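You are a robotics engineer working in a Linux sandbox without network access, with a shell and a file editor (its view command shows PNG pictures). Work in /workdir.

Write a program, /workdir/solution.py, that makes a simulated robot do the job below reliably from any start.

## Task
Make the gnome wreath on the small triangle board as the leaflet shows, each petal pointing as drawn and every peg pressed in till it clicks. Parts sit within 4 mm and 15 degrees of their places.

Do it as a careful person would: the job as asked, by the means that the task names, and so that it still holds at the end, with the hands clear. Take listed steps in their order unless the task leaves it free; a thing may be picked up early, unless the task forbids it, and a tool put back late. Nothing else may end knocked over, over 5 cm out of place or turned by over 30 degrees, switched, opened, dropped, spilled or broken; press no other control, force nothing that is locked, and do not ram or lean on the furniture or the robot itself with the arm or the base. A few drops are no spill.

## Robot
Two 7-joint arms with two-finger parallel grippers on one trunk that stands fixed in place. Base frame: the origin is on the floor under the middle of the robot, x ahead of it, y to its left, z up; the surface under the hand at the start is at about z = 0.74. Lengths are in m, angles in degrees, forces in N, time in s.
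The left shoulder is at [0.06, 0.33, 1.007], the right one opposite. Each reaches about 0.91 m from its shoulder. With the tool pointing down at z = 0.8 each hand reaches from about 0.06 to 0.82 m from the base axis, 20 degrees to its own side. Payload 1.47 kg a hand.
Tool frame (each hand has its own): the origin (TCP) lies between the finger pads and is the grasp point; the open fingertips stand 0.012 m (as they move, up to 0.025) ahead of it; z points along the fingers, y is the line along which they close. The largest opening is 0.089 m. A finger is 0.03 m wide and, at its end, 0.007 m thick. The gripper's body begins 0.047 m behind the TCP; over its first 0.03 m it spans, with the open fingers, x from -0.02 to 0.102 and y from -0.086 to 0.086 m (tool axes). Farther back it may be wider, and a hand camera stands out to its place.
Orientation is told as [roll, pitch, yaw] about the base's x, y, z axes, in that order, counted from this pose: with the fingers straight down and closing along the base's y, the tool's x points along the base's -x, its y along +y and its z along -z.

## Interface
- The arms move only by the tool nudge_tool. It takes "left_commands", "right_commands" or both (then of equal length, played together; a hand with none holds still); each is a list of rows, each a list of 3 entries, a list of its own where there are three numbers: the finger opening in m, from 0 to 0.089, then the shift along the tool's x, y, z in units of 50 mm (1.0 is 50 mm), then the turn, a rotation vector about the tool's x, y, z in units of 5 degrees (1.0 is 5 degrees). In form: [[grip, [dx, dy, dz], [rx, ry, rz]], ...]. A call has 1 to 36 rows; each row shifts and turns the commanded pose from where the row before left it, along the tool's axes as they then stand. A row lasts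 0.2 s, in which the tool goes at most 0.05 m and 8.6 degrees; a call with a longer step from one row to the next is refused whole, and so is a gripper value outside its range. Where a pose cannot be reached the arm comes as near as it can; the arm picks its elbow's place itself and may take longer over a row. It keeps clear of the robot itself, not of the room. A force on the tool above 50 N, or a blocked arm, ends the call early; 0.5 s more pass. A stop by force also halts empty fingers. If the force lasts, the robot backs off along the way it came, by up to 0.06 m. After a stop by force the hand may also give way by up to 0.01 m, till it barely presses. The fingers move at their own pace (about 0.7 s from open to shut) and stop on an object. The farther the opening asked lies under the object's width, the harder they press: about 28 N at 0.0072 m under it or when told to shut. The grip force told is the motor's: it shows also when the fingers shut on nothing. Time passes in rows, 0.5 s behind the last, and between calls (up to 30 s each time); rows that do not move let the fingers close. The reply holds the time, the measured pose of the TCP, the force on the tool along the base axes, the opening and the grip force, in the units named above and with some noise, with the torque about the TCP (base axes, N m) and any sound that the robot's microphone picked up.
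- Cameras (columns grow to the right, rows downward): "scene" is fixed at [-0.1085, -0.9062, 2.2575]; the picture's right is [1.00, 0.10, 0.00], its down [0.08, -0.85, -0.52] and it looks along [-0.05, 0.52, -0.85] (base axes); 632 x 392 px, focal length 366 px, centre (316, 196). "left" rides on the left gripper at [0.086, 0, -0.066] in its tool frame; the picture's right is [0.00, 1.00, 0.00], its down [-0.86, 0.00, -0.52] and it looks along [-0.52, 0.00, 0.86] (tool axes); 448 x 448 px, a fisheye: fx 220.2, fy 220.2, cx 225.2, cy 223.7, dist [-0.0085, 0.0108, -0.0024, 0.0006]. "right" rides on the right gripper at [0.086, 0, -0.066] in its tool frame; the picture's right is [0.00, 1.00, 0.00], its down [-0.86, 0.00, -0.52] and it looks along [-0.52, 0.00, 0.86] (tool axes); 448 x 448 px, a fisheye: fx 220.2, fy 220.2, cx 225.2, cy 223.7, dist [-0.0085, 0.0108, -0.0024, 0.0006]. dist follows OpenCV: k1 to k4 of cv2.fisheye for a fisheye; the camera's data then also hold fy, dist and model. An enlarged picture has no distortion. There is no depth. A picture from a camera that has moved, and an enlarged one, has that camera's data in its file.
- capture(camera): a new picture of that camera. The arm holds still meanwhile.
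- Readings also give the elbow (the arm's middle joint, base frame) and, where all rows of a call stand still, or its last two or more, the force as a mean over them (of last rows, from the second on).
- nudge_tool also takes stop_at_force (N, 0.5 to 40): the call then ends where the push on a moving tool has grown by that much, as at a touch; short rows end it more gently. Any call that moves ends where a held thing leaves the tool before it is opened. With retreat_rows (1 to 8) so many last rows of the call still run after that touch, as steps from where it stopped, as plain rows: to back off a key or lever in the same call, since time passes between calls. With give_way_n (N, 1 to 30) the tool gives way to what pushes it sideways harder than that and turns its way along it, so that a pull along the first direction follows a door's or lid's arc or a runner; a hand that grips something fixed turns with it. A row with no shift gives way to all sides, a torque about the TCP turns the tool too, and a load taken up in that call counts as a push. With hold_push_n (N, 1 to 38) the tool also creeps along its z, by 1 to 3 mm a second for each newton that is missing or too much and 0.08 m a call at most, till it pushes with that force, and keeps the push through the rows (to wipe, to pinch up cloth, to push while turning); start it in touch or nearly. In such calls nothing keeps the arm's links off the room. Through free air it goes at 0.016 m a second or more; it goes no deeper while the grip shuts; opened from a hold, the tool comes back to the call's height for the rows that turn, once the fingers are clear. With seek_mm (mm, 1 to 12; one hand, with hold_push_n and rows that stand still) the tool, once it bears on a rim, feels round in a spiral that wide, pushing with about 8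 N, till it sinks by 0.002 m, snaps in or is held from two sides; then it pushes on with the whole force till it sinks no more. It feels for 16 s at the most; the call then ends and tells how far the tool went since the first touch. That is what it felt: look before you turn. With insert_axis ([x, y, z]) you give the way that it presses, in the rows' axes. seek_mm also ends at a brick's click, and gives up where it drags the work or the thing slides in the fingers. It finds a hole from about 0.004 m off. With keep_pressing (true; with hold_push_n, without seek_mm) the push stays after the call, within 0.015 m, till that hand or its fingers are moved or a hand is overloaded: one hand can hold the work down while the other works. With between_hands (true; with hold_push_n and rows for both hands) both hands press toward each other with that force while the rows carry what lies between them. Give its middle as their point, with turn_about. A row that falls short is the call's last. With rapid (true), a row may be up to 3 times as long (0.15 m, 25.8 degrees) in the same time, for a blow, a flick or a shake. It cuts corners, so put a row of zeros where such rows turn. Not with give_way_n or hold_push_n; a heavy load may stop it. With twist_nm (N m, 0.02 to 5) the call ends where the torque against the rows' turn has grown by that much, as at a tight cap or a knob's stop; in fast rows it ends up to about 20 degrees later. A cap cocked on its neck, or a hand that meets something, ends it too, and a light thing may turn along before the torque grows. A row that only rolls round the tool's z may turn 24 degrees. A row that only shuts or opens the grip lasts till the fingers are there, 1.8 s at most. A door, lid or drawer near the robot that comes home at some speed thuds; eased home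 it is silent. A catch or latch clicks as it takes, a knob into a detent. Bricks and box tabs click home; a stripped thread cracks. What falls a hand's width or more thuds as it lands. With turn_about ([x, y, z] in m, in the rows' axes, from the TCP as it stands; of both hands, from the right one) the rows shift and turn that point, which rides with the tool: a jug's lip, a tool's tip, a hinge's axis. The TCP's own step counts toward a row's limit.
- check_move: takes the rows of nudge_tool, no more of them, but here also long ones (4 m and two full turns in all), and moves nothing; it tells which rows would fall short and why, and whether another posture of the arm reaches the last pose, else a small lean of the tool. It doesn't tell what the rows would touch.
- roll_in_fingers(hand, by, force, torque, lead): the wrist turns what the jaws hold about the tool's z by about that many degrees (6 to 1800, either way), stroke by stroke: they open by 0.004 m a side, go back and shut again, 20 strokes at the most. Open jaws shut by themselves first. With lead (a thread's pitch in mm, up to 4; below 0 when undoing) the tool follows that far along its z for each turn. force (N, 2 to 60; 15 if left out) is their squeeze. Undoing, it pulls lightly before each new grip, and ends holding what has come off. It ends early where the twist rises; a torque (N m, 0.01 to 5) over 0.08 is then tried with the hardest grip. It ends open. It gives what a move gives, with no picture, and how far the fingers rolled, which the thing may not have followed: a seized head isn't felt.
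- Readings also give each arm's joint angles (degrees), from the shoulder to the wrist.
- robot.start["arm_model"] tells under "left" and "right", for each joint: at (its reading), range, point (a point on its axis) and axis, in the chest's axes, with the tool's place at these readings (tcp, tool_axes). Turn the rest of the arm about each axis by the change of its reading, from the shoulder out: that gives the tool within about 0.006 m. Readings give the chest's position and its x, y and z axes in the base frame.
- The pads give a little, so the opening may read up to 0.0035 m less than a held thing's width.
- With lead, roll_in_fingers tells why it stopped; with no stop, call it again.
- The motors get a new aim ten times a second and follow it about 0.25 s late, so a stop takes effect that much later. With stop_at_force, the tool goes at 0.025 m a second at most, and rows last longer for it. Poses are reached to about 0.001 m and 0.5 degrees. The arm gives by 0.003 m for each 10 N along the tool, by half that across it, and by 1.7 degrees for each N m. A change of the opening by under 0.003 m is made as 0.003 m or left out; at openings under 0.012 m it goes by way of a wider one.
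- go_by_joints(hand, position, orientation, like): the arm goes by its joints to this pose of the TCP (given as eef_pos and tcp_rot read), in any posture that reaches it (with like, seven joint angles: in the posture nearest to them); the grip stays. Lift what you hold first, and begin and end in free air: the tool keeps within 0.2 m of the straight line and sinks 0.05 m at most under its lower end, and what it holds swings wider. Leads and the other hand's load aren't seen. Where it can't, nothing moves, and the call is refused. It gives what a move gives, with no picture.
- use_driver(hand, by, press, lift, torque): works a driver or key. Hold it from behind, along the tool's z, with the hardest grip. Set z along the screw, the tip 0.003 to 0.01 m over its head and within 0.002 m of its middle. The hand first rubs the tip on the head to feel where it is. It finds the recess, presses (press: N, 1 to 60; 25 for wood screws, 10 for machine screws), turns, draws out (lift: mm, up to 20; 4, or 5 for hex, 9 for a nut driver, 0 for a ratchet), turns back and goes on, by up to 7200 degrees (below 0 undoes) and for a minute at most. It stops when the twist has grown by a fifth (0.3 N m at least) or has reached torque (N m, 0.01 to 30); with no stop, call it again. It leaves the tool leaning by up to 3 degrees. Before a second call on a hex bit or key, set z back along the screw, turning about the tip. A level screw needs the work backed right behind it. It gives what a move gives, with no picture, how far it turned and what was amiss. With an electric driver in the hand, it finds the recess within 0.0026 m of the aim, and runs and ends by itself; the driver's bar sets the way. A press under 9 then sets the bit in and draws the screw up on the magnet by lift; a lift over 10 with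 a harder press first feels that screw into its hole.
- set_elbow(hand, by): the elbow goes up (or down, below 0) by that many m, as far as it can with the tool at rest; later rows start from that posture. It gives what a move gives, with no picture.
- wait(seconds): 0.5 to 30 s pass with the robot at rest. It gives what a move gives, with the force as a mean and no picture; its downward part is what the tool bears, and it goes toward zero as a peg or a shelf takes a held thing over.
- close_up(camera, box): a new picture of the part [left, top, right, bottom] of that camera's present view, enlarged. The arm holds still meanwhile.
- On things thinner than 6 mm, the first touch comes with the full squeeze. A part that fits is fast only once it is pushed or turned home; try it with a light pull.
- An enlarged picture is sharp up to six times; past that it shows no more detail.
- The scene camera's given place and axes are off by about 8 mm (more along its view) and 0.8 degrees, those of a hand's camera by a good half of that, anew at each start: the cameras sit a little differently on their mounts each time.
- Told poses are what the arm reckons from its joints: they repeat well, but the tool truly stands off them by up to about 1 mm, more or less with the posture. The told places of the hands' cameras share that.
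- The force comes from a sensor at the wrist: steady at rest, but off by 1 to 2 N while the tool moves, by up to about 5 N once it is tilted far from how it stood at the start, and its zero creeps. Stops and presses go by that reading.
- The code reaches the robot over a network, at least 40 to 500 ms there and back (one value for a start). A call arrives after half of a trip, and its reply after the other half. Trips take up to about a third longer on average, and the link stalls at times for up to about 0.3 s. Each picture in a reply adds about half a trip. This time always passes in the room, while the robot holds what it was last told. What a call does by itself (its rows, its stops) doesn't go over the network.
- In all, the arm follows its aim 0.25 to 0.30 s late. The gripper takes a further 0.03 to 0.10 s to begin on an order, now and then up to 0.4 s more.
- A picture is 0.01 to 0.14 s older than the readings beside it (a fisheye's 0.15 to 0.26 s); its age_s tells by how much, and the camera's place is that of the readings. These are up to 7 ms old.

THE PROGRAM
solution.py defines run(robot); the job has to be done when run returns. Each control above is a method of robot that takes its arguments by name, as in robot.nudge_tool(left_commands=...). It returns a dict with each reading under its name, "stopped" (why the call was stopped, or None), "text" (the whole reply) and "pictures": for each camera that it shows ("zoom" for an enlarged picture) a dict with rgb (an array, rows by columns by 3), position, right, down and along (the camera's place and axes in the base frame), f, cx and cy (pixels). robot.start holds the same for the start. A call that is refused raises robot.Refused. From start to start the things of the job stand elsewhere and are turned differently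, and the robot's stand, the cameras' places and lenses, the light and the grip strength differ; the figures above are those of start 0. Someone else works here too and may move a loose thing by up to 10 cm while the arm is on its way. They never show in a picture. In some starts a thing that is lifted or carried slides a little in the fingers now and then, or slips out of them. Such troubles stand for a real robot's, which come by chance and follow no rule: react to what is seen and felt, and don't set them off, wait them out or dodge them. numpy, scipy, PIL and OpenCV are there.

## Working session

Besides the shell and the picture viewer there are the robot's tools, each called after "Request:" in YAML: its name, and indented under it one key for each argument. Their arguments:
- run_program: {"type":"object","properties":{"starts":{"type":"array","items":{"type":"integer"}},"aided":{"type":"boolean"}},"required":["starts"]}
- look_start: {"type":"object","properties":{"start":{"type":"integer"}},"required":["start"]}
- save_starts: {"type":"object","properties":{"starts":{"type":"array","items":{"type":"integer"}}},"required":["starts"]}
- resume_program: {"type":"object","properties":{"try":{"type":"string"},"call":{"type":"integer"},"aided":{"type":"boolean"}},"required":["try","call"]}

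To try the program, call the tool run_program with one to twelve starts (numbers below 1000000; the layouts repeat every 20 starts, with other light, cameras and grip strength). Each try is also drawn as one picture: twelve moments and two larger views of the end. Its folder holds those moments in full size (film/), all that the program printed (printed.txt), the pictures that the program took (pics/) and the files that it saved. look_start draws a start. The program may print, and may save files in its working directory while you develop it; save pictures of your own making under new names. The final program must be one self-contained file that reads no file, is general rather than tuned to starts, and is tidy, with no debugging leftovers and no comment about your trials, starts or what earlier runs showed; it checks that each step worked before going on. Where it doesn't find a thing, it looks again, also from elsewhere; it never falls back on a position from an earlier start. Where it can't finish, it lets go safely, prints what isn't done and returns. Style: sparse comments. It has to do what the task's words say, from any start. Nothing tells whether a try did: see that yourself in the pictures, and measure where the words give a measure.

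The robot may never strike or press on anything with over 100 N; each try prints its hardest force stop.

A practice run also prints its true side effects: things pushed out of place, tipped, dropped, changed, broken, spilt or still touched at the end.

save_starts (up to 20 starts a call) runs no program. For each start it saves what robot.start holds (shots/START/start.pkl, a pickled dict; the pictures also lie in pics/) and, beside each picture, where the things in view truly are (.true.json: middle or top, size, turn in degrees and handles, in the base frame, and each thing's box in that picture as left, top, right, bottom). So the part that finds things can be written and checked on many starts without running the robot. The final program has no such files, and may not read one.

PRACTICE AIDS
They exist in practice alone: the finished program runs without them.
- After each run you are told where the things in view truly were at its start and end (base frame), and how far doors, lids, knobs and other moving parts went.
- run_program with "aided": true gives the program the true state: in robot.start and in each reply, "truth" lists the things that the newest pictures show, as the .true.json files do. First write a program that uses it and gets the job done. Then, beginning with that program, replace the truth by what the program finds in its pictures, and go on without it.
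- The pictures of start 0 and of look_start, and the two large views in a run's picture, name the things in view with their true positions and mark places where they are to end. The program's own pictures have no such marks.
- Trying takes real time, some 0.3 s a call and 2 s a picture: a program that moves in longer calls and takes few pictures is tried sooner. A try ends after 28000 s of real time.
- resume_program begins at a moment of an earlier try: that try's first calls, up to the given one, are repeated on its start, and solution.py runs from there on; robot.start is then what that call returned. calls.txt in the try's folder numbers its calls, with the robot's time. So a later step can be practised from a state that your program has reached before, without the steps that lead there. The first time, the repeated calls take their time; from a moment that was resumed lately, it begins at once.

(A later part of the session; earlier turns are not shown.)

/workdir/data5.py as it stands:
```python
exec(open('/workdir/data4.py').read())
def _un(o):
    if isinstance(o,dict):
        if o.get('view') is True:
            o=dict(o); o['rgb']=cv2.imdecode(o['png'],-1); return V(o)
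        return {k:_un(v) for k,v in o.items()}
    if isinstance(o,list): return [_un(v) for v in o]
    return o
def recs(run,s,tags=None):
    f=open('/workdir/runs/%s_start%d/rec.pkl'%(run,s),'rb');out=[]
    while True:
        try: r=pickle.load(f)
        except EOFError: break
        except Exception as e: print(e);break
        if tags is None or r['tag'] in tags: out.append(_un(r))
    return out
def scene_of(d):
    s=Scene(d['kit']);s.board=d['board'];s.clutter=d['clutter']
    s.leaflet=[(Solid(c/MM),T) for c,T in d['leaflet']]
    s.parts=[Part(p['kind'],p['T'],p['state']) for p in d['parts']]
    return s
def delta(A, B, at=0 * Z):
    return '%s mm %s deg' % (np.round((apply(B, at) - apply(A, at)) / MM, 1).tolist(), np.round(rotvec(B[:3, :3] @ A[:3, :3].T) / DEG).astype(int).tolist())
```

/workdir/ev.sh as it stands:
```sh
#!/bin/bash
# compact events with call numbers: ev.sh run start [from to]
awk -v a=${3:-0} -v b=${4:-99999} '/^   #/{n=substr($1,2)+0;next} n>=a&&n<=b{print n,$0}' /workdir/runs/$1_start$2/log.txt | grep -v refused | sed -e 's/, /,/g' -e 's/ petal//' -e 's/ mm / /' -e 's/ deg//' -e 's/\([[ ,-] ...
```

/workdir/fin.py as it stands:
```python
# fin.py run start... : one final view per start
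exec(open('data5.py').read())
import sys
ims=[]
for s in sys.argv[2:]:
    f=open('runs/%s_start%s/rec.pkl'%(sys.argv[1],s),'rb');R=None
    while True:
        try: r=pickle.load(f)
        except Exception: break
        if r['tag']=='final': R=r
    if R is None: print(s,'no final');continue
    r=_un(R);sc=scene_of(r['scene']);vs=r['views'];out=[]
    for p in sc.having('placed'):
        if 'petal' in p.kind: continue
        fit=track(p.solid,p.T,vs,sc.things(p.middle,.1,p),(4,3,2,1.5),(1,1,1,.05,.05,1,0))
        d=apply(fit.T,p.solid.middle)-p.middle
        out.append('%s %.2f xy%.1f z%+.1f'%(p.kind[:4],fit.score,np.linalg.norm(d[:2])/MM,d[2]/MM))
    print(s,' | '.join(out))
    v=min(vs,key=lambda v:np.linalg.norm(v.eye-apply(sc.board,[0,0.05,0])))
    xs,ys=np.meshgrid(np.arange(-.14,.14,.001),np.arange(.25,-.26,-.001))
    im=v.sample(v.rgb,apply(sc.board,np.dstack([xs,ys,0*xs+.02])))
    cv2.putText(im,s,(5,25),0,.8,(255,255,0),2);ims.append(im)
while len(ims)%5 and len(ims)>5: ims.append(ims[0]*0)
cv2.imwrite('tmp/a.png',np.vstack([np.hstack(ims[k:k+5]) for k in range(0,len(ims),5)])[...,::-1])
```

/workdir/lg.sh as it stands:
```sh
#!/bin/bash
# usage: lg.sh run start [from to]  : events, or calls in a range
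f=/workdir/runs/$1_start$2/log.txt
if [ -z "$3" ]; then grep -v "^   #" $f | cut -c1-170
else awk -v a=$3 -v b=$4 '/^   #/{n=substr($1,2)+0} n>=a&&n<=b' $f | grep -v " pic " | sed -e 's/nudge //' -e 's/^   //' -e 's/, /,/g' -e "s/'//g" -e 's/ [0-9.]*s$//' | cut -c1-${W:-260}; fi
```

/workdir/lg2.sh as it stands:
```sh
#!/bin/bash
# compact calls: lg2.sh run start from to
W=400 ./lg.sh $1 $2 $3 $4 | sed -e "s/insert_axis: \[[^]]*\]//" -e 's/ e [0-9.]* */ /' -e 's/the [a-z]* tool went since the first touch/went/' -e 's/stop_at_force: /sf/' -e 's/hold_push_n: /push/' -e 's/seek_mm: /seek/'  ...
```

Request:
run_program:
  starts: [81,92,84,88,90,96,98,85,82,87]

```text
start 81: the program ran to its end; ended at 1636 s after 725 calls; force stops 0; side effects: none; picture: runs/035_start81/film.png
truly, at the start (base frame, m): white peg petal middle [0.355, -0.3, 0.782], turned -90.0 degrees; white peg petal middle [0.409, -0.3, 0.782], turned -90.0 degrees; white peg petal middle [0.463, -0.3, 0.782], turned -90.0 degrees; white peg petal middle [0.517, -0.3, 0.782], turned -90.0 degrees; white peg petal middle [0.571, -0.3, 0.782], turned -90.0 degrees; white peg petal middle [0.694, -0.328, 0.743], turned -39.0 degrees; white peg petal middle [0.382, -0.407, 0.782], turned -90.0 degrees; white peg petal middle [0.436, -0.407, 0.782], turned -90.0 degrees; white peg petal middle [0.49, -0.407, 0.782], turned -90.0 degrees; white peg petal middle [0.544, -0.407, 0.782], turned -90.0 degrees; white peg petal middle [0.598, -0.407, 0.782], turned -90.0 degrees; red peg petal middle [0.37, 0.37, 0.782], turned -90.0 degrees; red peg petal middle [0.43, 0.37, 0.782], turned -90.0 degrees; red peg petal middle [0.49, 0.37, 0.782], turned -90.0 degrees; red peg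 petal middle [0.55, 0.37, 0.782], turned -90.0 degrees; red peg petal middle [0.61, 0.37, 0.782], turned -90.0 degrees
truly, at the end (base frame, m): white peg petal middle [0.541, -0.084, 0.781], turned -90.0 degrees; white peg petal middle [0.531, -0.177, 0.781], turned -91.0 degrees; white peg petal middle [0.443, -0.177, 0.781], turned -90.0 degrees; white peg petal middle [0.509, -0.137, 0.781], turned -90.0 degrees; white peg petal middle [0.575, -0.163, 0.781], turned -90.0 degrees; white peg petal middle [0.488, -0.189, 0.781], turned -89.0 degrees; white peg petal middle [0.433, -0.084, 0.781], turned -90.0 degrees; white peg petal middle [0.421, -0.124, 0.781], turned -90.0 degrees; white peg petal middle [0.553, -0.124, 0.781], turned -90.0 degrees; white peg petal middle [0.465, -0.137, 0.781], turned -90.0 degrees; white peg petal middle [0.399, -0.164, 0.781], turned -90.0 degrees; red peg petal middle [0.442, 0.067, 0.781], turned -91.0 degrees; red peg petal middle [0.534, 0.067, 0.781], turned -91.0 degrees; red peg petal middle [0.511, 0.107, 0.781], turned -91.0 degrees; red peg petal middle [0.465, 0.107, 0.781], turned -90.0 degrees; red peg petal middle [0.486, 0.067, 0.781], turned -88.0 degrees
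#725 The wreath is done.

start 92: the program ran to its end; ended at 1834 s after 868 calls; force stops 0; side effects: none; picture: runs/035_start92/film.png
truly, at the start (base frame, m): white peg petal middle [0.305, -0.25, 0.782], turned -90.0 degrees; white peg petal middle [0.359, -0.25, 0.782], turned -90.0 degrees; white peg petal middle [0.413, -0.25, 0.782], turned -90.0 degrees; white peg petal middle [0.433, -0.153, 0.768], turned -167.0 degrees; white peg petal middle [0.521, -0.25, 0.782], turned -90.0 degrees; white peg petal middle [0.654, -0.358, 0.757], turned 65.0 degrees; white peg petal middle [0.332, -0.357, 0.782], turned -90.0 degrees; white peg petal middle [0.386, -0.357, 0.782], turned -90.0 degrees; white peg petal middle [0.44, -0.357, 0.782], turned -90.0 degrees; white peg petal middle [0.494, -0.357, 0.782], turned -90.0 degrees; white peg petal middle [0.548, -0.357, 0.782], turned -90.0 degrees; red peg petal middle [0.32, 0.42, 0.782], turned -90.0 degrees; red peg petal middle [0.38, 0.42, 0.782], turned -90.0 degrees; red peg petal middle [0.44, 0.42, 0.782], turned -90.0 degrees; red peg petal middle [0.5, 0.42, 0.782], turned -90.0 degrees; red peg petal middle [0.604, 0.423, 0.761], turned -40.0 degrees
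truly, at the end (base frame, m): white peg petal middle [0.493, -0.029, 0.781], turned -90.0 degrees; white peg petal middle [0.506, -0.069, 0.781], turned -89.0 degrees; white peg petal middle [0.463, -0.083, 0.781], turned -89.0 degrees; white peg petal middle [0.529, -0.109, 0.781], turned -90.0 degrees; white peg petal middle [0.484, -0.123, 0.781], turned -90.0 degrees; white peg petal middle [0.441, -0.135, 0.781], turned -90.0 degrees; white peg petal middle [0.385, -0.031, 0.781], turned -89.0 degrees; white peg petal middle [0.375, -0.071, 0.781], turned -89.0 degrees; white peg petal middle [0.419, -0.084, 0.781], turned -89.0 degrees; white peg petal middle [0.397, -0.124, 0.781], turned -89.0 degrees; white peg petal middle [0.353, -0.112, 0.781], turned -89.0 degrees; red peg petal middle [0.393, 0.119, 0.781], turned -91.0 degrees; red peg petal middle [0.488, 0.121, 0.781], turned -96.0 degrees; red peg petal middle [0.414, 0.16, 0.781], turned -89.0 degrees; red peg petal middle [0.438, 0.12, 0.781], turned -91.0 degrees; red peg petal middle [0.46, 0.161, 0.781], turned -90.0 degrees
#243 the white petal slipped out
#868 The wreath is done.

start 84: the program ran to its end; ended at 1642 s after 803 calls; force stops 0; side effects: none; picture: runs/035_start84/film.png
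truly, at the start (base frame, m): white peg petal middle [0.255, -0.3, 0.782], turned -90.0 degrees; white peg petal middle [0.309, -0.3, 0.782], turned -90.0 degrees; white peg petal middle [0.599, -0.4, 0.759], turned -114.0 degrees; white peg petal middle [0.417, -0.3, 0.782], turned -90.0 degrees; white peg petal middle [0.471, -0.3, 0.782], turned -90.0 degrees; white peg petal middle [0.579, -0.251, 0.761], turned 148.0 degrees; white peg petal middle [0.282, -0.407, 0.782], turned -90.0 degrees; white peg petal middle [0.336, -0.407, 0.782], turned -90.0 degrees; white peg petal middle [0.39, -0.407, 0.782], turned -90.0 degrees; white peg petal middle [0.444, -0.407, 0.782], turned -90.0 degrees; white peg petal middle [0.498, -0.407, 0.782], turned -90.0 degrees; red peg petal middle [0.27, 0.37, 0.782], turned -90.0 degrees; red peg petal middle [0.33, 0.37, 0.782], turned -90.0 degrees; red peg petal middle [0.39, 0.37, 0.782], turned -90.0 degrees; red peg petal middle [0.45, 0.37, 0.782], turned -90.0 degrees; red peg petal middle [0.581, 0.402, 0.757], turned 67.0 degrees
truly, at the end (base frame, m): white peg petal middle [0.446, -0.084, 0.781], turned -90.0 degrees; white peg petal middle [0.457, -0.124, 0.781], turned -91.0 degrees; white peg petal middle [0.392, -0.189, 0.781], turned -90.0 degrees; white peg petal middle [0.304, -0.165, 0.781], turned -90.0 degrees; white peg petal middle [0.348, -0.178, 0.781], turned -90.0 degrees; white peg petal middle [0.437, -0.177, 0.781], turned -88.0 degrees; white peg petal middle [0.338, -0.085, 0.781], turned -90.0 degrees; white peg petal middle [0.326, -0.125, 0.781], turned -90.0 degrees; white peg petal middle [0.37, -0.137, 0.781], turned -90.0 degrees; white peg petal middle [0.414, -0.137, 0.781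], turned -90.0 degrees; white peg petal middle [0.48, -0.164, 0.781], turned -90.0 degrees; red peg petal middle [0.346, 0.066, 0.781], turned -91.0 degrees; red peg petal middle [0.437, 0.066, 0.781], turned -89.0 degrees; red peg petal middle [0.392, 0.066, 0.781], turned -91.0 degrees; red peg petal middle [0.369, 0.106, 0.781], turned -90.0 degrees; red peg petal middle [0.414, 0.106, 0.781], turned -90.0 degrees
#803 The wreath is done.

start 88: the program ran to its end; ended at 1640 s after 745 calls; force stops 0; side effects: none; picture: runs/035_start88/film.png
truly, at the start (base frame, m): white peg petal middle [0.291, -0.3, 0.768], turned -77.0 degrees; white peg petal middle [0.359, -0.35, 0.782], turned -90.0 degrees; white peg petal middle [0.413, -0.35, 0.782], turned -90.0 degrees; white peg petal middle [0.467, -0.35, 0.782], turned -90.0 degrees; white peg petal middle [0.521, -0.35, 0.782], turned -90.0 degrees; white peg petal middle [0.575, -0.35, 0.782], turned -90.0 degrees; white peg petal middle [0.332, -0.457, 0.782], turned -90.0 degrees; white peg petal middle [0.386, -0.457, 0.782], turned -90.0 degrees; white peg petal middle [0.475, -0.257, 0.768], turned -7.0 degrees; white peg petal middle [0.494, -0.457, 0.782], turned -90.0 degrees; white peg petal middle [0.583, -0.454, 0.771], turned -8.0 degrees; red peg petal middle [0.32, 0.32, 0.782], turned -90.0 degrees; red peg petal middle [0.38, 0.32, 0.782], turned -90.0 degrees; red peg petal middle [0.44, 0.32, 0.782], turned -90.0 degrees; red peg petal middle [0.5, 0.32, 0.782], turned -90.0 degrees; red peg petal middle [0.56, 0.32, 0.782], turned -90.0 degrees
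truly, at the end (base frame, m): white peg petal middle [0.442, -0.237, 0.781], turned -90.0 degrees; white peg petal middle [0.495, -0.132, 0.781], turned -90.0 degrees; white peg petal middle [0.354, -0.213, 0.781], turned -90.0 degrees; white peg petal middle [0.464, -0.185, 0.781], turned -89.0 degrees; white peg petal middle [0.486, -0.225, 0.781], turned -90.0 degrees; white peg petal middle [0.53, -0.212, 0.781], turned -89.0 degrees; white peg petal middle [0.388, -0.133, 0.781], turned -89.0 degrees; white peg petal middle [0.376, -0.173, 0.781], turned -90.0 degrees; white peg petal middle [0.398, -0.226, 0.781], turned -90.0 degrees; white peg petal middle [0.419, -0.186, 0.781], turned -90.0 degrees; white peg petal middle [0.507, -0.172, 0.781], turned -90.0 degrees; red peg petal middle [0.395, 0.018, 0.781], turned -91.0 degrees; red peg petal middle [0.486, 0.019, 0.781], turned -90.0 degrees; red peg petal middle [0.417, 0.058, 0.781], turned -90.0 degrees; red peg petal middle [0.463, 0.058, 0.781], turned -90.0 degrees; red peg petal middle [0.441, 0.018, 0.781], turned -90.0 degrees
#745 The wreath is done.

start 90: the program ran to its end; ended at 2166 s after 1051 calls; force stops 0; side effects: none; picture: runs/035_start90/film.png
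truly, at the start (base frame, m): white peg petal middle [0.255, -0.4, 0.782], turned -90.0 degrees; white peg petal middle [0.309, -0.4, 0.782], turned -90.0 degrees; white peg petal middle [0.363, -0.4, 0.782], turned -90.0 degrees; white peg petal middle [0.33, -0.311, 0.769], turned 164.0 degrees; white peg petal middle [0.471, -0.4, 0.782], turned -90.0 degrees; white peg petal middle [0.547, -0.33, 0.761], turned 143.0 degrees; white peg petal middle [0.282, -0.507, 0.782], turned -90.0 degrees; white peg petal middle [0.336, -0.507, 0.782], turned -90.0 degrees; white peg petal middle [0.39, -0.507, 0.782], turned -90.0 degrees; white peg petal middle [0.444, -0.507, 0.782], turned -90.0 degrees; white peg petal middle [0.555, -0.496, 0.768], turned -28.0 degrees; red peg petal middle [0.27, 0.27, 0.782], turned -90.0 degrees; red peg petal middle [0.33, 0.27, 0.782], turned -90.0 degrees; red peg petal middle [0.39, 0.27, 0.782], turned -90.0 degrees; red peg petal middle [0.45, 0.27, 0.782], turned -90.0 degrees; red peg petal middle [0.609, 0.261, 0.743], turned -113.0 degrees
truly, at the end (base frame, m): white peg petal middle [0.337, -0.184, 0.781], turned -90.0 degrees; white peg petal middle [0.325, -0.224, 0.781], turned -90.0 degrees; white peg petal middle [0.413, -0.236, 0.781], turned -90.0 degrees; white peg petal middle [0.436, -0.276, 0.781], turned -90.0 degrees; white peg petal middle [0.48, -0.263, 0.781], turned -90.0 degrees; white peg petal middle [0.347, -0.276, 0.781], turned -90.0 degrees; white peg petal middle [0.445, -0.183, 0.781], turned -89.0 degrees; white peg petal middle [0.457, -0.223, 0.781], turned -90.0 degrees; white peg petal middle [0.37, -0.236, 0.781], turned -89.0 degrees; white peg petal middle [0.303, -0.264, 0.781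], turned -90.0 degrees; white peg petal middle [0.391, -0.288, 0.781], turned -91.0 degrees; red peg petal middle [0.344, -0.033, 0.781], turned -89.0 degrees; red peg petal middle [0.436, -0.032, 0.781], turned -89.0 degrees; red peg petal middle [0.391, -0.033, 0.781], turned -90.0 degrees; red peg petal middle [0.367, 0.007, 0.781], turned -90.0 degrees; red peg petal middle [0.413, 0.007, 0.781], turned -89.0 degrees
#252 the white petal slipped out
#584 the nose slipped out
#1051 The wreath is done.

start 96: the program ran to its end; ended at 1927 s after 866 calls; force stops 0; side effects: none; picture: runs/035_start96/film.png
truly, at the start (base frame, m): white peg petal middle [0.255, -0.4, 0.782], turned -90.0 degrees; white peg petal middle [0.34, -0.298, 0.768], turned -4.0 degrees; white peg petal middle [0.363, -0.4, 0.782], turned -90.0 degrees; white peg petal middle [0.417, -0.4, 0.782], turned -90.0 degrees; white peg petal middle [0.459, -0.308, 0.768], turned -8.0 degrees; white peg petal middle [0.579, -0.459, 0.758], turned 6.0 degrees; white peg petal middle [0.282, -0.507, 0.782], turned -90.0 degrees; white peg petal middle [0.336, -0.507, 0.782], turned -90.0 degrees; white peg petal middle [0.39, -0.507, 0.782], turned -90.0 degrees; white peg petal middle [0.444, -0.507, 0.782], turned -90.0 degrees; white peg petal middle [0.498, -0.507, 0.782], turned -90.0 degrees; red peg petal middle [0.27, 0.27, 0.782], turned -90.0 degrees; red peg petal middle [0.33, 0.27, 0.782], turned -90.0 degrees; red peg petal middle [0.39, 0.27, 0.782], turned -90.0 degrees; red peg petal middle [0.45, 0.27, 0.782], turned -90.0 degrees; red peg petal middle [0.583, 0.236, 0.761], turned 24.0 degrees
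truly, at the end (base frame, m): white peg petal middle [0.337, -0.182, 0.781], turned -90.0 degrees; white peg petal middle [0.434, -0.276, 0.781], turned -90.0 degrees; white peg petal middle [0.368, -0.235, 0.781], turned -90.0 degrees; white peg petal middle [0.302, -0.262, 0.781], turned -90.0 degrees; white peg petal middle [0.478, -0.263, 0.781], turned -90.0 degrees; white peg petal middle [0.346, -0.275, 0.781], turned -91.0 degrees; white peg petal middle [0.445, -0.183, 0.781], turned -90.0 degrees; white peg petal middle [0.325, -0.222, 0.781], turned -90.0 degrees; white peg petal middle [0.456, -0.223, 0.781], turned -90.0 degrees; white peg petal middle [0.413, -0.236, 0.781], turned -90.0 degrees; white peg petal middle [0.39, -0.287, 0.781], turned -90.0 degrees; red peg petal middle [0.345, -0.032, 0.781], turned -91.0 degrees; red peg petal middle [0.438, -0.032, 0.781], turned -91.0 degrees; red peg petal middle [0.392, -0.032, 0.781], turned -91.0 degrees; red peg petal middle [0.368, 0.008, 0.781], turned -91.0 degrees; red peg petal middle [0.414, 0.008, 0.781], turned -91.0 degrees
#866 The wreath is done.

start 98: the program ran to its end; ended at 1712 s after 839 calls; force stops 0; side effects: none; picture: runs/035_start98/film.png
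truly, at the start (base frame, m): white peg petal middle [0.255, -0.4, 0.782], turned -90.0 degrees; white peg petal middle [0.309, -0.4, 0.782], turned -90.0 degrees; white peg petal middle [0.363, -0.4, 0.782], turned -90.0 degrees; white peg petal middle [0.438, -0.32, 0.753], turned -27.0 degrees; white peg petal middle [0.343, -0.307, 0.768], turned 177.0 degrees; white peg petal middle [0.581, -0.465, 0.757], turned -101.0 degrees; white peg petal middle [0.282, -0.507, 0.782], turned -90.0 degrees; white peg petal middle [0.336, -0.507, 0.782], turned -90.0 degrees; white peg petal middle [0.39, -0.507, 0.782], turned -90.0 degrees; white peg petal middle [0.444, -0.507, 0.782], turned -90.0 degrees; white peg petal middle [0.498, -0.427, 0.753], turned 31.0 degrees; red peg petal middle [0.27, 0.27, 0.782], turned -90.0 degrees; red peg petal middle [0.33, 0.27, 0.782], turned -90.0 degrees; red peg petal middle [0.39, 0.27, 0.782], turned -90.0 degrees; red peg petal middle [0.45, 0.27, 0.782], turned -90.0 degrees; red peg petal middle [0.543, 0.271, 0.768], turned -111.0 degrees
truly, at the end (base frame, m): white peg petal middle [0.326, -0.222, 0.781], turned -89.0 degrees; white peg petal middle [0.37, -0.235, 0.781], turned -89.0 degrees; white peg petal middle [0.349, -0.275, 0.781], turned -89.0 degrees; white peg petal middle [0.436, -0.274, 0.781], turned -90.0 degrees; white peg petal middle [0.48, -0.261, 0.781], turned -90.0 degrees; white peg petal middle [0.392, -0.287, 0.781], turned -89.0 degrees; white peg petal middle [0.458, -0.221, 0.781], turned -89.0 degrees; white peg petal middle [0.414, -0.234, 0.781], turned -89.0 degrees; white peg petal middle [0.304, -0.262, 0.781], turned -89.0 degrees; white peg petal middle [0.446, -0.181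, 0.781], turned -89.0 degrees; white peg petal middle [0.338, -0.182, 0.781], turned -89.0 degrees; red peg petal middle [0.345, -0.032, 0.781], turned -90.0 degrees; red peg petal middle [0.437, -0.031, 0.781], turned -90.0 degrees; red peg petal middle [0.391, -0.031, 0.781], turned -91.0 degrees; red peg petal middle [0.367, 0.009, 0.781], turned -89.0 degrees; red peg petal middle [0.412, 0.009, 0.781], turned -89.0 degrees
#839 The wreath is done.

start 85: the program ran to its end; ended at 2020 s after 946 calls; force stops 0; side effects: none; picture: runs/035_start85/film.png
truly, at the start (base frame, m): white peg petal middle [0.255, -0.3, 0.782], turned -90.0 degrees; white peg petal middle [0.309, -0.3, 0.782], turned -90.0 degrees; white peg petal middle [0.363, -0.3, 0.782], turned -90.0 degrees; white peg petal middle [0.417, -0.3, 0.782], turned -90.0 degrees; white peg petal middle [0.539, -0.227, 0.761], turned 159.0 degrees; white peg petal middle [0.583, -0.373, 0.744], turned -106.0 degrees; white peg petal middle [0.282, -0.407, 0.782], turned -90.0 degrees; white peg petal middle [0.335, -0.2, 0.768], turned -176.0 degrees; white peg petal middle [0.39, -0.407, 0.782], turned -90.0 degrees; white peg petal middle [0.444, -0.407, 0.782], turned -90.0 degrees; white peg petal middle [0.498, -0.407, 0.782], turned -90.0 degrees; red peg petal middle [0.27, 0.37, 0.782], turned -90.0 degrees; red peg petal middle [0.33, 0.37, 0.782], turned -90.0 degrees; red peg petal middle [0.39, 0.37, 0.782], turned -90.0 degrees; red peg petal middle [0.45, 0.37, 0.782], turned -90.0 degrees; red peg petal middle [0.551, 0.401, 0.761], turned 4.0 degrees
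truly, at the end (base frame, m): white peg petal middle [0.445, -0.082, 0.781], turned -91.0 degrees; white peg petal middle [0.325, -0.122, 0.781], turned -90.0 degrees; white peg petal middle [0.369, -0.135, 0.781], turned -90.0 degrees; white peg petal middle [0.479, -0.162, 0.781], turned -90.0 degrees; white peg petal middle [0.435, -0.175, 0.781], turned -90.0 degrees; white peg petal middle [0.391, -0.187, 0.781], turned -91.0 degrees; white peg petal middle [0.337, -0.082, 0.781], turned -90.0 degrees; white peg petal middle [0.347, -0.175, 0.781], turned -90.0 degrees; white peg petal middle [0.457, -0.122, 0.781], turned -90.0 degrees; white peg petal middle [0.413, -0.135, 0.781], turned -90.0 degrees; white peg petal middle [0.303, -0.162, 0.781], turned -90.0 degrees; red peg petal middle [0.348, 0.069, 0.781], turned -93.0 degrees; red peg petal middle [0.44, 0.068, 0.781], turned -93.0 degrees; red peg petal middle [0.393, 0.069, 0.781], turned -91.0 degrees; red peg petal middle [0.415, 0.109, 0.781], turned -91.0 degrees; red peg petal middle [0.371, 0.109, 0.781], turned -93.0 degrees
#142 the white petal slipped out
#615 the red petal slipped out
#946 The wreath is done.

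start 82: the program ran to its end; ended at 1916 s after 823 calls; force stops 0; side effects: none; picture: runs/035_start82/film.png
truly, at the start (base frame, m): white peg petal middle [0.305, -0.35, 0.782], turned -90.0 degrees; white peg petal middle [0.359, -0.35, 0.782], turned -90.0 degrees; white peg petal middle [0.413, -0.35, 0.782], turned -90.0 degrees; white peg petal middle [0.548, -0.258, 0.768], turned -2.0 degrees; white peg petal middle [0.462, -0.268, 0.768], turned 177.0 degrees; white peg petal middle [0.627, -0.342, 0.765], turned -176.0 degrees; white peg petal middle [0.332, -0.457, 0.782], turned -90.0 degrees; white peg petal middle [0.386, -0.457, 0.782], turned -90.0 degrees; white peg petal middle [0.44, -0.457, 0.782], turned -90.0 degrees; white peg petal middle [0.494, -0.457, 0.782], turned -90.0 degrees; white peg petal middle [0.548, -0.457, 0.782], turned -90.0 degrees; red peg petal middle [0.301, 0.374, 0.768], turned -46.0 degrees; red peg petal middle [0.38, 0.32, 0.782], turned -90.0 degrees; red peg petal middle [0.44, 0.32, 0.782], turned -90.0 degrees; red peg petal middle [0.5, 0.32, 0.782], turned -90.0 degrees; red peg petal middle [0.599, 0.334, 0.763], turned -132.0 degrees
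truly, at the end (base frame, m): white peg petal middle [0.39, -0.136, 0.781], turned -89.0 degrees; white peg petal middle [0.51, -0.175, 0.781], turned -89.0 degrees; white peg petal middle [0.533, -0.214, 0.781], turned -89.0 degrees; white peg petal middle [0.445, -0.24, 0.781], turned -89.0 degrees; white peg petal middle [0.356, -0.216, 0.781], turned -91.0 degrees; white peg petal middle [0.489, -0.228, 0.781], turned -90.0 degrees; white peg petal middle [0.498, -0.135, 0.781], turned -89.0 degrees; white peg petal middle [0.378, -0.176, 0.781], turned -90.0 degrees; white peg petal middle [0.466, -0.188, 0.781], turned -90.0 degrees; white peg petal middle [0.401, -0.229, 0.781], turned -90.0 degrees; white peg petal middle [0.422, -0.188, 0.781], turned -90.0 degrees; red peg petal middle [0.397, 0.015, 0.781], turned -90.0 degrees; red peg petal middle [0.49, 0.016, 0.781], turned -92.0 degrees; red peg petal middle [0.419, 0.055, 0.781], turned -89.0 degrees; red peg petal middle [0.441, 0.015, 0.781], turned -88.0 degrees; red peg petal middle [0.463, 0.055, 0.781], turned -87.0 degrees
#823 The wreath is done.

start 87: the program ran to its end; ended at 1754 s after 754 calls; force stops 0; side effects: none; picture: runs/035_start87/film.png
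truly, at the start (base frame, m): white peg petal middle [0.255, -0.25, 0.782], turned -90.0 degrees; white peg petal middle [0.309, -0.25, 0.782], turned -90.0 degrees; white peg petal middle [0.363, -0.25, 0.782], turned -90.0 degrees; white peg petal middle [0.417, -0.25, 0.782], turned -90.0 degrees; white peg petal middle [0.535, -0.238, 0.769], turned -169.0 degrees; white peg petal middle [0.415, -0.167, 0.768], turned -179.0 degrees; white peg petal middle [0.282, -0.357, 0.782], turned -90.0 degrees; white peg petal middle [0.336, -0.357, 0.782], turned -90.0 degrees; white peg petal middle [0.39, -0.357, 0.782], turned -90.0 degrees; white peg petal middle [0.444, -0.357, 0.782], turned -90.0 degrees; white peg petal middle [0.547, -0.364, 0.763], turned -25.0 degrees; red peg petal middle [0.275, 0.492, 0.749], turned -47.0 degrees; red peg petal middle [0.33, 0.42, 0.782], turned -90.0 degrees; red peg petal middle [0.39, 0.42, 0.782], turned -90.0 degrees; red peg petal middle [0.45, 0.42, 0.782], turned -90.0 degrees; red peg petal middle [0.51, 0.42, 0.782], turned -90.0 degrees
truly, at the end (base frame, m): white peg petal middle [0.448, -0.034, 0.781], turned -89.0 degrees; white peg petal middle [0.46, -0.074, 0.781], turned -89.0 degrees; white peg petal middle [0.306, -0.115, 0.781], turned -90.0 degrees; white peg petal middle [0.438, -0.127, 0.781], turned -90.0 degrees; white peg petal middle [0.395, -0.139, 0.781], turned -89.0 degrees; white peg petal middle [0.482, -0.114, 0.781], turned -90.0 degrees; white peg petal middle [0.341, -0.034, 0.781], turned -87.0 degrees; white peg petal middle [0.328, -0.074, 0.781], turned -90.0 degrees; white peg petal middle [0.416, -0.087, 0.781], turned -89.0 degrees; white peg petal middle [0.349, -0.127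, 0.781], turned -91.0 degrees; white peg petal middle [0.372, -0.087, 0.781], turned -89.0 degrees; red peg petal middle [0.341, 0.116, 0.781], turned -81.0 degrees; red peg petal middle [0.441, 0.117, 0.781], turned -93.0 degrees; red peg petal middle [0.395, 0.116, 0.781], turned -93.0 degrees; red peg petal middle [0.416, 0.157, 0.781], turned -90.0 degrees; red peg petal middle [0.369, 0.156, 0.781], turned -89.0 degrees
#674 the red petal didn't find its hole
#754 The wreath is done.
```

```bash
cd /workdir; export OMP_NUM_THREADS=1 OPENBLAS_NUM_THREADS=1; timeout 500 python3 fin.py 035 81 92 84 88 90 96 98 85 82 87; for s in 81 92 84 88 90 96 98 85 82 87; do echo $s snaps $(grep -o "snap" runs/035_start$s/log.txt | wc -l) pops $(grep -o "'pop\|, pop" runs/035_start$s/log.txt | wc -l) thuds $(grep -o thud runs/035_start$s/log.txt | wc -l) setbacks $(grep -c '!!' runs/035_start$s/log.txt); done
```

```text
81 pomp 0.70 xy0.9 z-0.9 | snow 0.62 xy0.6 z-1.4 | brim 0.43 xy0.7 z-1.0 | nose 0.49 xy0.4 z-0.3
92 brim 0.45 xy0.9 z-0.6 | nose 0.56 xy0.6 z+0.6 | snow 0.65 xy0.6 z-0.5 | pomp 0.66 xy0.5 z-0.4
84 brim 0.45 xy0.9 z-0.4 | nose 0.56 xy0.5 z+0.9 | pomp 0.63 xy0.5 z-0.2 | snow 0.64 xy0.5 z+0.0
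88 brim 0.37 xy0.8 z-0.1 | nose 0.47 xy0.1 z+0.4 | pomp 0.72 xy0.2 z+0.0 | snow 0.59 xy0.2 z-0.7
90 brim 0.38 xy0.6 z-0.2 | pomp 0.65 xy0.3 z-0.9 | snow 0.59 xy0.3 z-0.4 | nose 0.47 xy0.1 z+0.3
96 brim 0.37 xy0.5 z+0.9 | pomp 0.75 xy0.4 z-0.6 | snow 0.58 xy0.0 z-1.6 | nose 0.49 xy0.2 z-0.3
98 brim 0.45 xy0.8 z-0.9 | nose 0.57 xy0.5 z+0.1 | pomp 0.74 xy0.3 z+0.2 | snow 0.65 xy0.4 z-1.0
85 brim 0.42 xy0.3 z-0.6 | nose 0.54 xy0.4 z-0.2 | pomp 0.73 xy0.1 z-0.5 | snow 0.64 xy0.5 z-1.3
82 brim 0.40 xy0.6 z-0.2 | nose 0.52 xy0.4 z+0.6 | pomp 0.70 xy0.2 z-0.2 | snow 0.62 xy0.4 z-0.6
87 brim 0.42 xy0.3 z-0.2 | nose 0.49 xy0.3 z+0.4 | pomp 0.66 xy0.6 z+0.0 | snow 0.61 xy0.3 z-0.5
81 snaps 20 pops 0 thuds 0 setbacks 1
92 snaps 21 pops 1 thuds 1 setbacks 2
84 snaps 20 pops 0 thuds 0 setbacks 1
88 snaps 20 pops 0 thuds 0 setbacks 1
90 snaps 20 pops 0 thuds 3 setbacks 5
96 snaps 20 pops 0 thuds 0 setbacks 1
98 snaps 20 pops 0 thuds 0 setbacks 1
85 snaps 20 pops 0 thuds 1 setbacks 3
82 snaps 20 pops 0 thuds 0 setbacks 1
87 snaps 20 pops 0 thuds 0 setbacks 2
```

View /workdir/tmp/a.png

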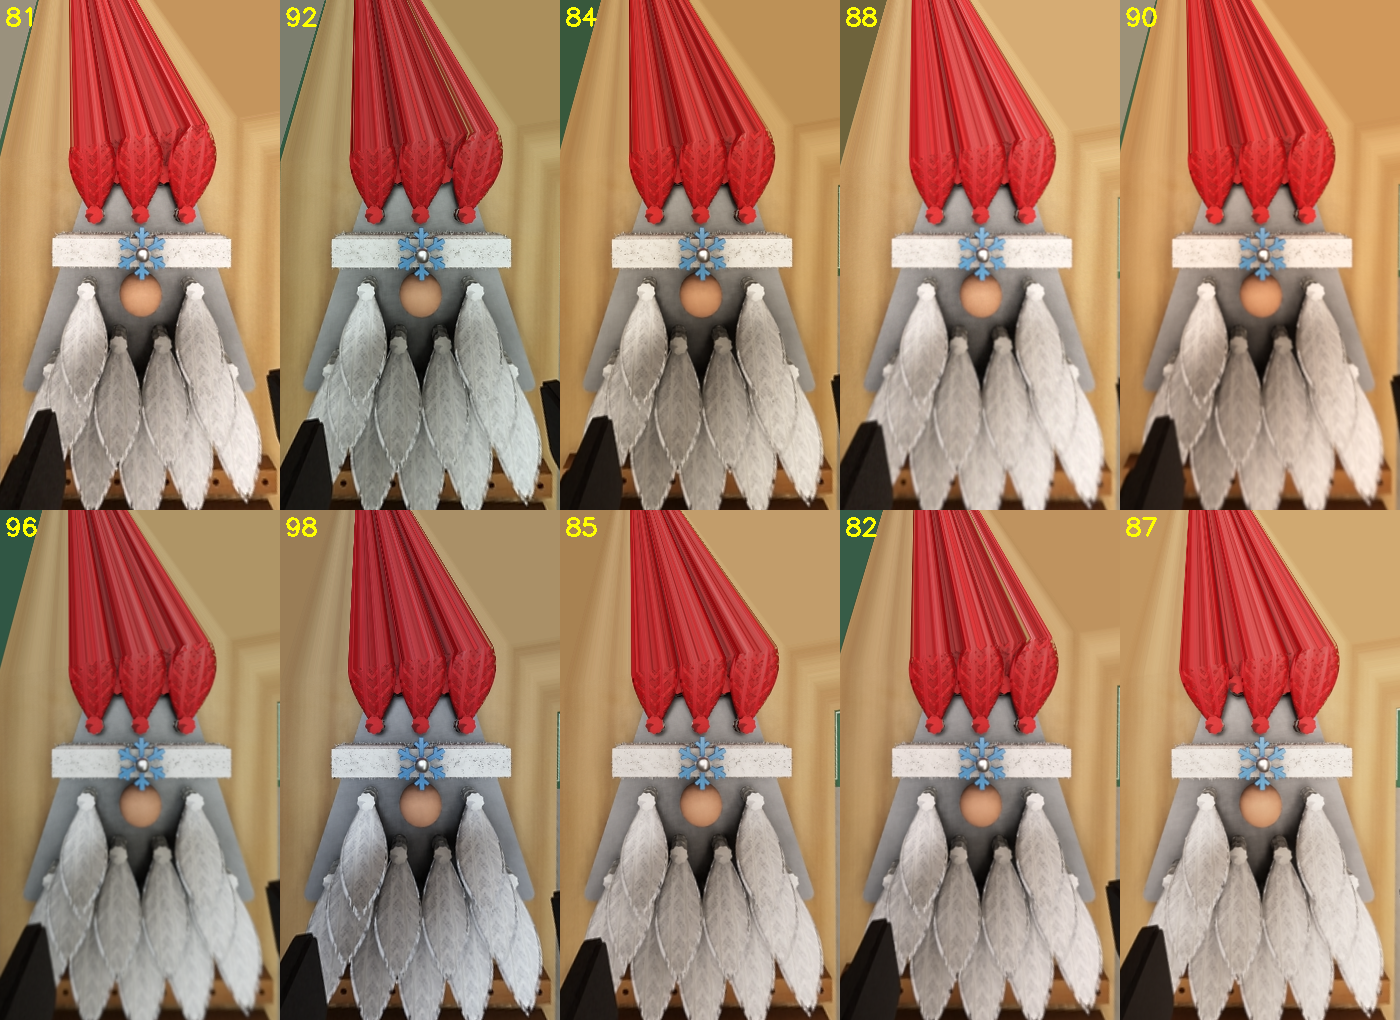

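```bash
cd /workdir; grep -n "pop" runs/035_start92/log.txt | cut -c1-60; n=$(grep "pop" runs/035_start92/log.txt | head -1 | sed 's/ *#\([0-9]*\).*/\1/'); ./ev.sh 035 92 $((n-25)) $((n+50)); ./lg2.sh 035 92 $((n-12)) $((n+4)); echo; ./ev.sh 035 87 660 710; ./lg2.sh 035 87 664 700 | grep '^#' | cut -c1-150
```

```text
445:   #388 772.8 nudge r 3  [0.4178, -0.044, 0.7924] [0.1, 
364 === FILL white [-22,-94,]
364 PICK white racked [ .44 -.358 .782] right p0 w17/34 at[-5,0,6] z[,,-1] t0
366 LAST .72 [-.4,-.4,-] [0,0,0]
381 INS .60 w14.0 [1.2,-.1,-1.5] [0,0,0]
381 PRESS right t0 goal [ .4176 -.0444 .7913]
383 BOARD .87 [-.1,.3,-] [0,0,0]
400 TAMP white
402 LAST .46 [-.7,.1,] [0,0,0]
407 === FILL white [66,-81,]
407 PICK white racked [ .358 -.252 .782] right p0 w17/34 at[-5,0,6] z[,,-1] t0
409 LAST .74 [-.3,-.8,-] [0,0,0]
423 INS .61 w14.8 [2.1,-.1,-1.5] [0,0,0]
423 PRESS right t0 goal [ .506 -.032 .791]
425 BOARD .87 [-.3,-.1,-] [0,0,0]
431 === FILL white [-66,-81,]
431 PICK white racked [ .385 -.358 .782] right p0 w17/34 at[-5,0,6] z[,,-1] t0
433 LAST .71 [-.1,-.4,-] [0,0,0]
#376 751.0 r 10  [.4997,.1163,.8895] [-31.4,47.9,-129.0] F [-1.7,-1.3,1.8] w.014  
#378 754.0 r 10  [.4997,.1162,.8898] [-55.1,4.3,-177.2] F [-1.5,-1.4,2.0] w.014  
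#380 756.7 l 8  [.3603,.5398,1.0505] [-.1,.2,90.2] F [.1,.9,.1] w.0884  
#381 758.4 go_by l 0  [.3601,.54,1.0499] [-.1,.2,90.1] F [-.3,.9,.0] w.0884  
INSPECT 0.60 w14.0 [1.2,-.1,-1.5] mm [0,0,0] deg
PRESS right tilt 0 goal [ 0.4176 -.0444  0.7913]
#382 763.9 r 20  [.4175,-.0446,.8715] [.0,.1,-89.8] F [-.2,.2,-.4] w.0131  
BOARD 0.87 [-.1,.3,-.0] mm [0,0,0] deg
#384 765.6 r 3  [.4179,-.045,.8218] [.0,.1,-89.8] F [-.3,.2,-.3] w.0131  
#385 769.0 r 13 {sf6} [.4181,-.0439,.7932] [.0,.0,-89.8] F [-.4,.3,3.5] w.0167  
#386 770.1 r 2  [.4181,-.0436,.7927] [.1,-.3,-89.9] F [-2.8,-2.1,12.4] w.0167  {heard: snap}  
#387 771.2 r 2  [.4181,-.0435,.7927] [.1,-.5,-89.9] F [.6,.5,.2] w.0167  
#388 772.8 r 3  [.4178,-.044,.7924] [.1,-.5,-89.9] F [.0,.2,-.1] w.0281  {heard: pop}  
#389 774.1 r 3  [.418,-.0435,.8524] [.1,-.4,-89.9] F [-.3,-.1,-.5] w.0281  
#390 777.3 r 12  [.4184,-.0447,.9098] [.2,.3,-10.0] F [.0,.3,-.3] w.0887  
#391 778.6 r 3  [.4184,-.0447,.9098] [.1,.3,-10.1] F [.1,.0,-.1] w.0887  

667 INS .46 w17.2 [1.6,2.7,3.3] [-9,3,0]
667 PRESS left t9 goal [.3419 .08 .8001]
669 BOARD .85 [.3,.1,-] [0,0,0]
674 !! the red didn't find its hole
683 INS .59 w21.6 [-4.5,5.6,-2.3] [-18,-12,3]
683 PRESS left t28 goal [.3369 .0833 .7973]
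685 BOARD .74 [.4,,-] [0,0,0]
692 === FILL pompom [,182,]
692 PICK pompom racked [.28 .24 .779] left p0 w38/55 at[-2,1,14] z[-.2,.1,-1] t14
694 LAST .50 [2,.2,-] [0,0,-3]
707 INS .74 w20.4 [-.7,.1,1] [0,0,0]
707 PRESS left t15 goal [.3925 .2314 .8001]
709 BOARD .70 [.6,.3,] [0,0,0]
#665 1508.7 l 10  [.4499,.1166,.884] [55.1,4.2,177.2] F [.6,-.6,-1.1] w.0168  
#667 1513.5 r 13  [.3613,-.5392,1.0495] [.1,.1,-89.9] F [.4,-1.0,.6] w.0888  
#668 1522.9 l 21  [.3417,.0798,.8797] [-9.4,-2.9,90.8] F [-.8,1.1,.3] w.0168  
#670 1524.8 l 2  [.3416,.08,.8298] [-9.3,-3.0,90.8] F [-.8,1.1,-.1] w.02  
#671 1528.0 l 12 {sf6} [.3425,.0796,.808] [-9.4,-3.0,90.8] F [-.6,.6,.9] w.0216  {stopped in row 11 (left hand): "the force on the tool changed by as 
#672 1529.2 l 2  [.3422,.0798,.808] [-9.6,-3.0,90.7] F [-5.1,5.2,13.3] w.0216  
#673 1530.5 l 2  [.3422,.0799,.808] [-9.7,-2.7,90.3] F [-.2,.8,.3] w.0216  
#674 1547.9 l 3 {push10,seek5,} [.3409,.0874,.8078] [-9.4,-2.7,90.2] F [-5.6,.0,7.1] w.0216  {went: [-.0013,.0075,.0]}  
#675 1550.0 l 6  [.3415,.0886,.8567] [-9.8,-2.7,90.3] F [-.4,.8,-.1] w.0216  
#676 1554.9 l 19  [.4519,.1177,.8915] [55.1,4.5,177.2] F [.4,-.3,-.8] w.0216  
#677 1558.9 r 15  [.4507,-.0479,.9298] [.1,60.1,-89.9] F [.6,-.9,.4] w.0888  
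#679 1562.3 l 10  [.4504,.1178,.892] [30.7,47.8,128.7] F [.4,-.1,-.9] w.0216  
#681 1565.7 l 10  [.4502,.1172,.8911] [-39.2,41.9,39.8] F [.4,-.5,-1.1] w.0216  
#683 1569.7 r 13  [.3607,-.5406,1.0502] [.0,.1,-90.1] F [.8,-.8,.7] w.0888  
#684 1577.3 l 14  [.3373,.0839,.8774] [-27.3,9.5,89.7] F [-1.1,1.3,.2] w.0216  
#686 1579.4 l 3  [.3372,.0835,.827] [-27.4,9.6,89.8] F [-.8,1.5,.1] w.0216  
#687 1583.7 l 12 {sf6} [.3375,.0835,.7972] [-27.4,9.5,89.8] F [-1.3,1.3,.2] w.0216  
#688 1585.0 l 2  [.3374,.0833,.7959] [-27.4,9.3,89.7] F [-7.6,6.5,19.0] w.0216  {heard: snap}  
#689 1586.3 l 2  [.3374,.0833,.7959] [-27.3,9.3,89.7] F [-.7,1.6,1.4] w.0216  
#690 1588.1 l 3  [.3374,.0833,.7959] [-27.3,9.3,89.7] F [-1.1,1.3,.2] w.036  
#691 1589.6 l 3  [.3099,.0919,.8483] [-27.3,9.4,89.6] F [-.9,.8,.1] w.036  
#692 1591.7 l 6  [.2863,.0994,.8916] [-27.3,9.4,89.7] F [-.7,1.3,.1] w.036  
#693 1599.0 l 19  [.3008,.2335,.8682] [-.2,-14.9,162.9] F [.3,.1,-.4] w.056  
#695 1600.8 l 2  [.2913,.2364,.8294] [-.2,-15.2,159.9] F [.2,.7,-.1] w.056  
#696 1602.9 l 6 {sf8} [.2854,.2391,.8001] [.0,-15.0,159.6] F [.3,.7,-.2] w.056  
#697 1604.8 l 3  [.2858,.2382,.8003] [.0,-15.0,159.6] F [.5,.3,.1] w.0204  
#698 1606.9 l 6 {sf12} [.2861,.2385,.8256] [.0,-14.9,159.6] F [.2,.5,-.4] w.0204  
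#699 1609.0 l 6 {sf12} [.2852,.2385,.8501] [.0,-14.9,159.6] F [.5,.2,-.1] w.0204  
#700 1612.3 l 12  [.4506,.1165,.8644] [55.0,4.1,176.9] F [.0,-.4,-1.0] w.0204  
```

```bash
cd /workdir; ./ev.sh 035 90 | grep -v "^[0-9]* \(LAST\|BOARD\|===\|PRESS\)" | sed -n 1,200p | grep -A9 -B3 '!!' | cut -c1-110
```

```text
235 PICK white loose [ .546 -.328 .76 ] right p2 w17/34 at[-4,0,11] z[-.4,,.9] t15 skew 16
251 INS .62 w12.2 [1.2,1,-1.2] [-5,0,8]
251 HO right p1 w8/25 at[48,10,33] z[-.2,1,-.1] t42 42
252 !! the white slipped out
263 LOOKFOR [ .428 -.043 .76 ] 1 []
263 EXAMINE white [ .428 -.043 .76 ] True [,,] [0,0,0]
275 EXAMINE white [.46 .022 .765] True [-.5,.1,-.5] [-2,1,-1]
275 PICK white loose [.46 .022 .765] left p2 w17/34 at[-4,0,11] z[-.4,,.9] t10
291 INS .65 w14.3 [1.9,-,-1.5] [0,1,0]
291 HO left p1 w8/25 at[48,10,33] z[-.2,1,-.1] t44 44
304 !! the white slipped out
316 LOOKFOR [ .45 -.033 .76 ] 1 []
316 EXAMINE white [ .45 -.033 .76 ] False [,,] [0,0,0]
329 EXAMINE white [.521 .042 .764] True [-.4,-.6,] [-1,1,0]
329 PICK white loose [.521 .042 .764] left p2 w17/34 at[-4,0,11] z[-.4,,.9] t9
345 INS .59 w14.3 [-1.6,.3,-1.6] [0,-1,0]
345 HO left p1 w8/25 at[48,-10,33] z[-.2,-1,-.1] t44 44
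363 INS .62 w4.1 [1.4,.5,-.8] [0,1,-1]
363 HO right p0 w17/34 at[-5,0,6] z[,,-1] t50 50
383 INS .69 w12.9 [-.4,.3,.7] [0,-1,0]
--
555 INS .66 w18.7 [.3,-,] [0,0,0]
575 EXAMINE nose [.309 .132 .771] True [.1,.3,-.4] [-1,-3,-2]
575 PICK nose loose [.309 .132 .771] left p1 w41/58 at[-5,5,28] z[-.5,.5,.7] t12
584 !! the nose slipped out
597 LOOKFOR [ .449 -.033 .76 ] 0 ['nose']
682 STOCK 8 20 [] [ .3909 -.1046 .7618] [('red',[.59,-.64,.77]),('red petal',[.57,-.63,.78]),('red petal',[.57
682 EXAMINE nose [ .449 -.033 .76 ] False [,,] [0,0,0]
698 EXAMINE nose [ .271 -.008 .765] True [.4,.6,-1.2] [4,2,-3]
698 PICK nose loose [ .271 -.008 .765] left p0 w41/58 at[-3,-1,15] z[-.5,-.1,-.9] t32
718 INS .85 w25.2 [-.7,-.2,.1] [0,0,0]
728 PICK white racked [ .283 -.509 .782] right p0 w17/34 at[-5,0,6] z[,,-1] t0
746 INS .60 w15.0 [-.2,.2,-1.3] [0,-2,0]
755 PICK white racked [ .256 -.402 .782] right p0 w17/34 at[-5,0,6] z[,,-1] t0
764 !! the white slipped out
778 LOOKFOR [ .45 -.033 .76 ] 1 []
778 EXAMINE white [ .45 -.033 .76 ] False [,,] [0,0,0]
791 EXAMINE white [.503 .052 .769] True [-.8,-1,-.3] [-1,-1,0]
791 PICK white loose [.503 .052 .769] left p1 w8/25 at[56,7,37] z[-.5,.9,-.2] t13 skew 16
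809 INS .68 w3.7 [.7,.2,-4.8] [0,6,0]
809 HO left p0 w17/34 at[-5,0,6] z[,,-1] t40 40
827 INS .61 w13.9 [1.5,.2,-.3] [0,0,0]
847 EXAMINE red [.61 .262 .742] True [-.5,.7,.7] [0,3,-1]
847 PICK red loose [.61 .262 .742] left p0 w17/34 at[-5,0,6] z[,,-1] t34 skew 16
--
1001 INS .75 w20.4 [.4,-.8,-.1] [2,-1,-1]
1009 PICK snowflake racked [.5 .09 .766] left p0 w14/31 at[0,0,5] z[,,-1] t0
1025 INS .78 w13.6 [-.1,.3,.1] [0,0,0]
1051 !! The wreath is done.
```

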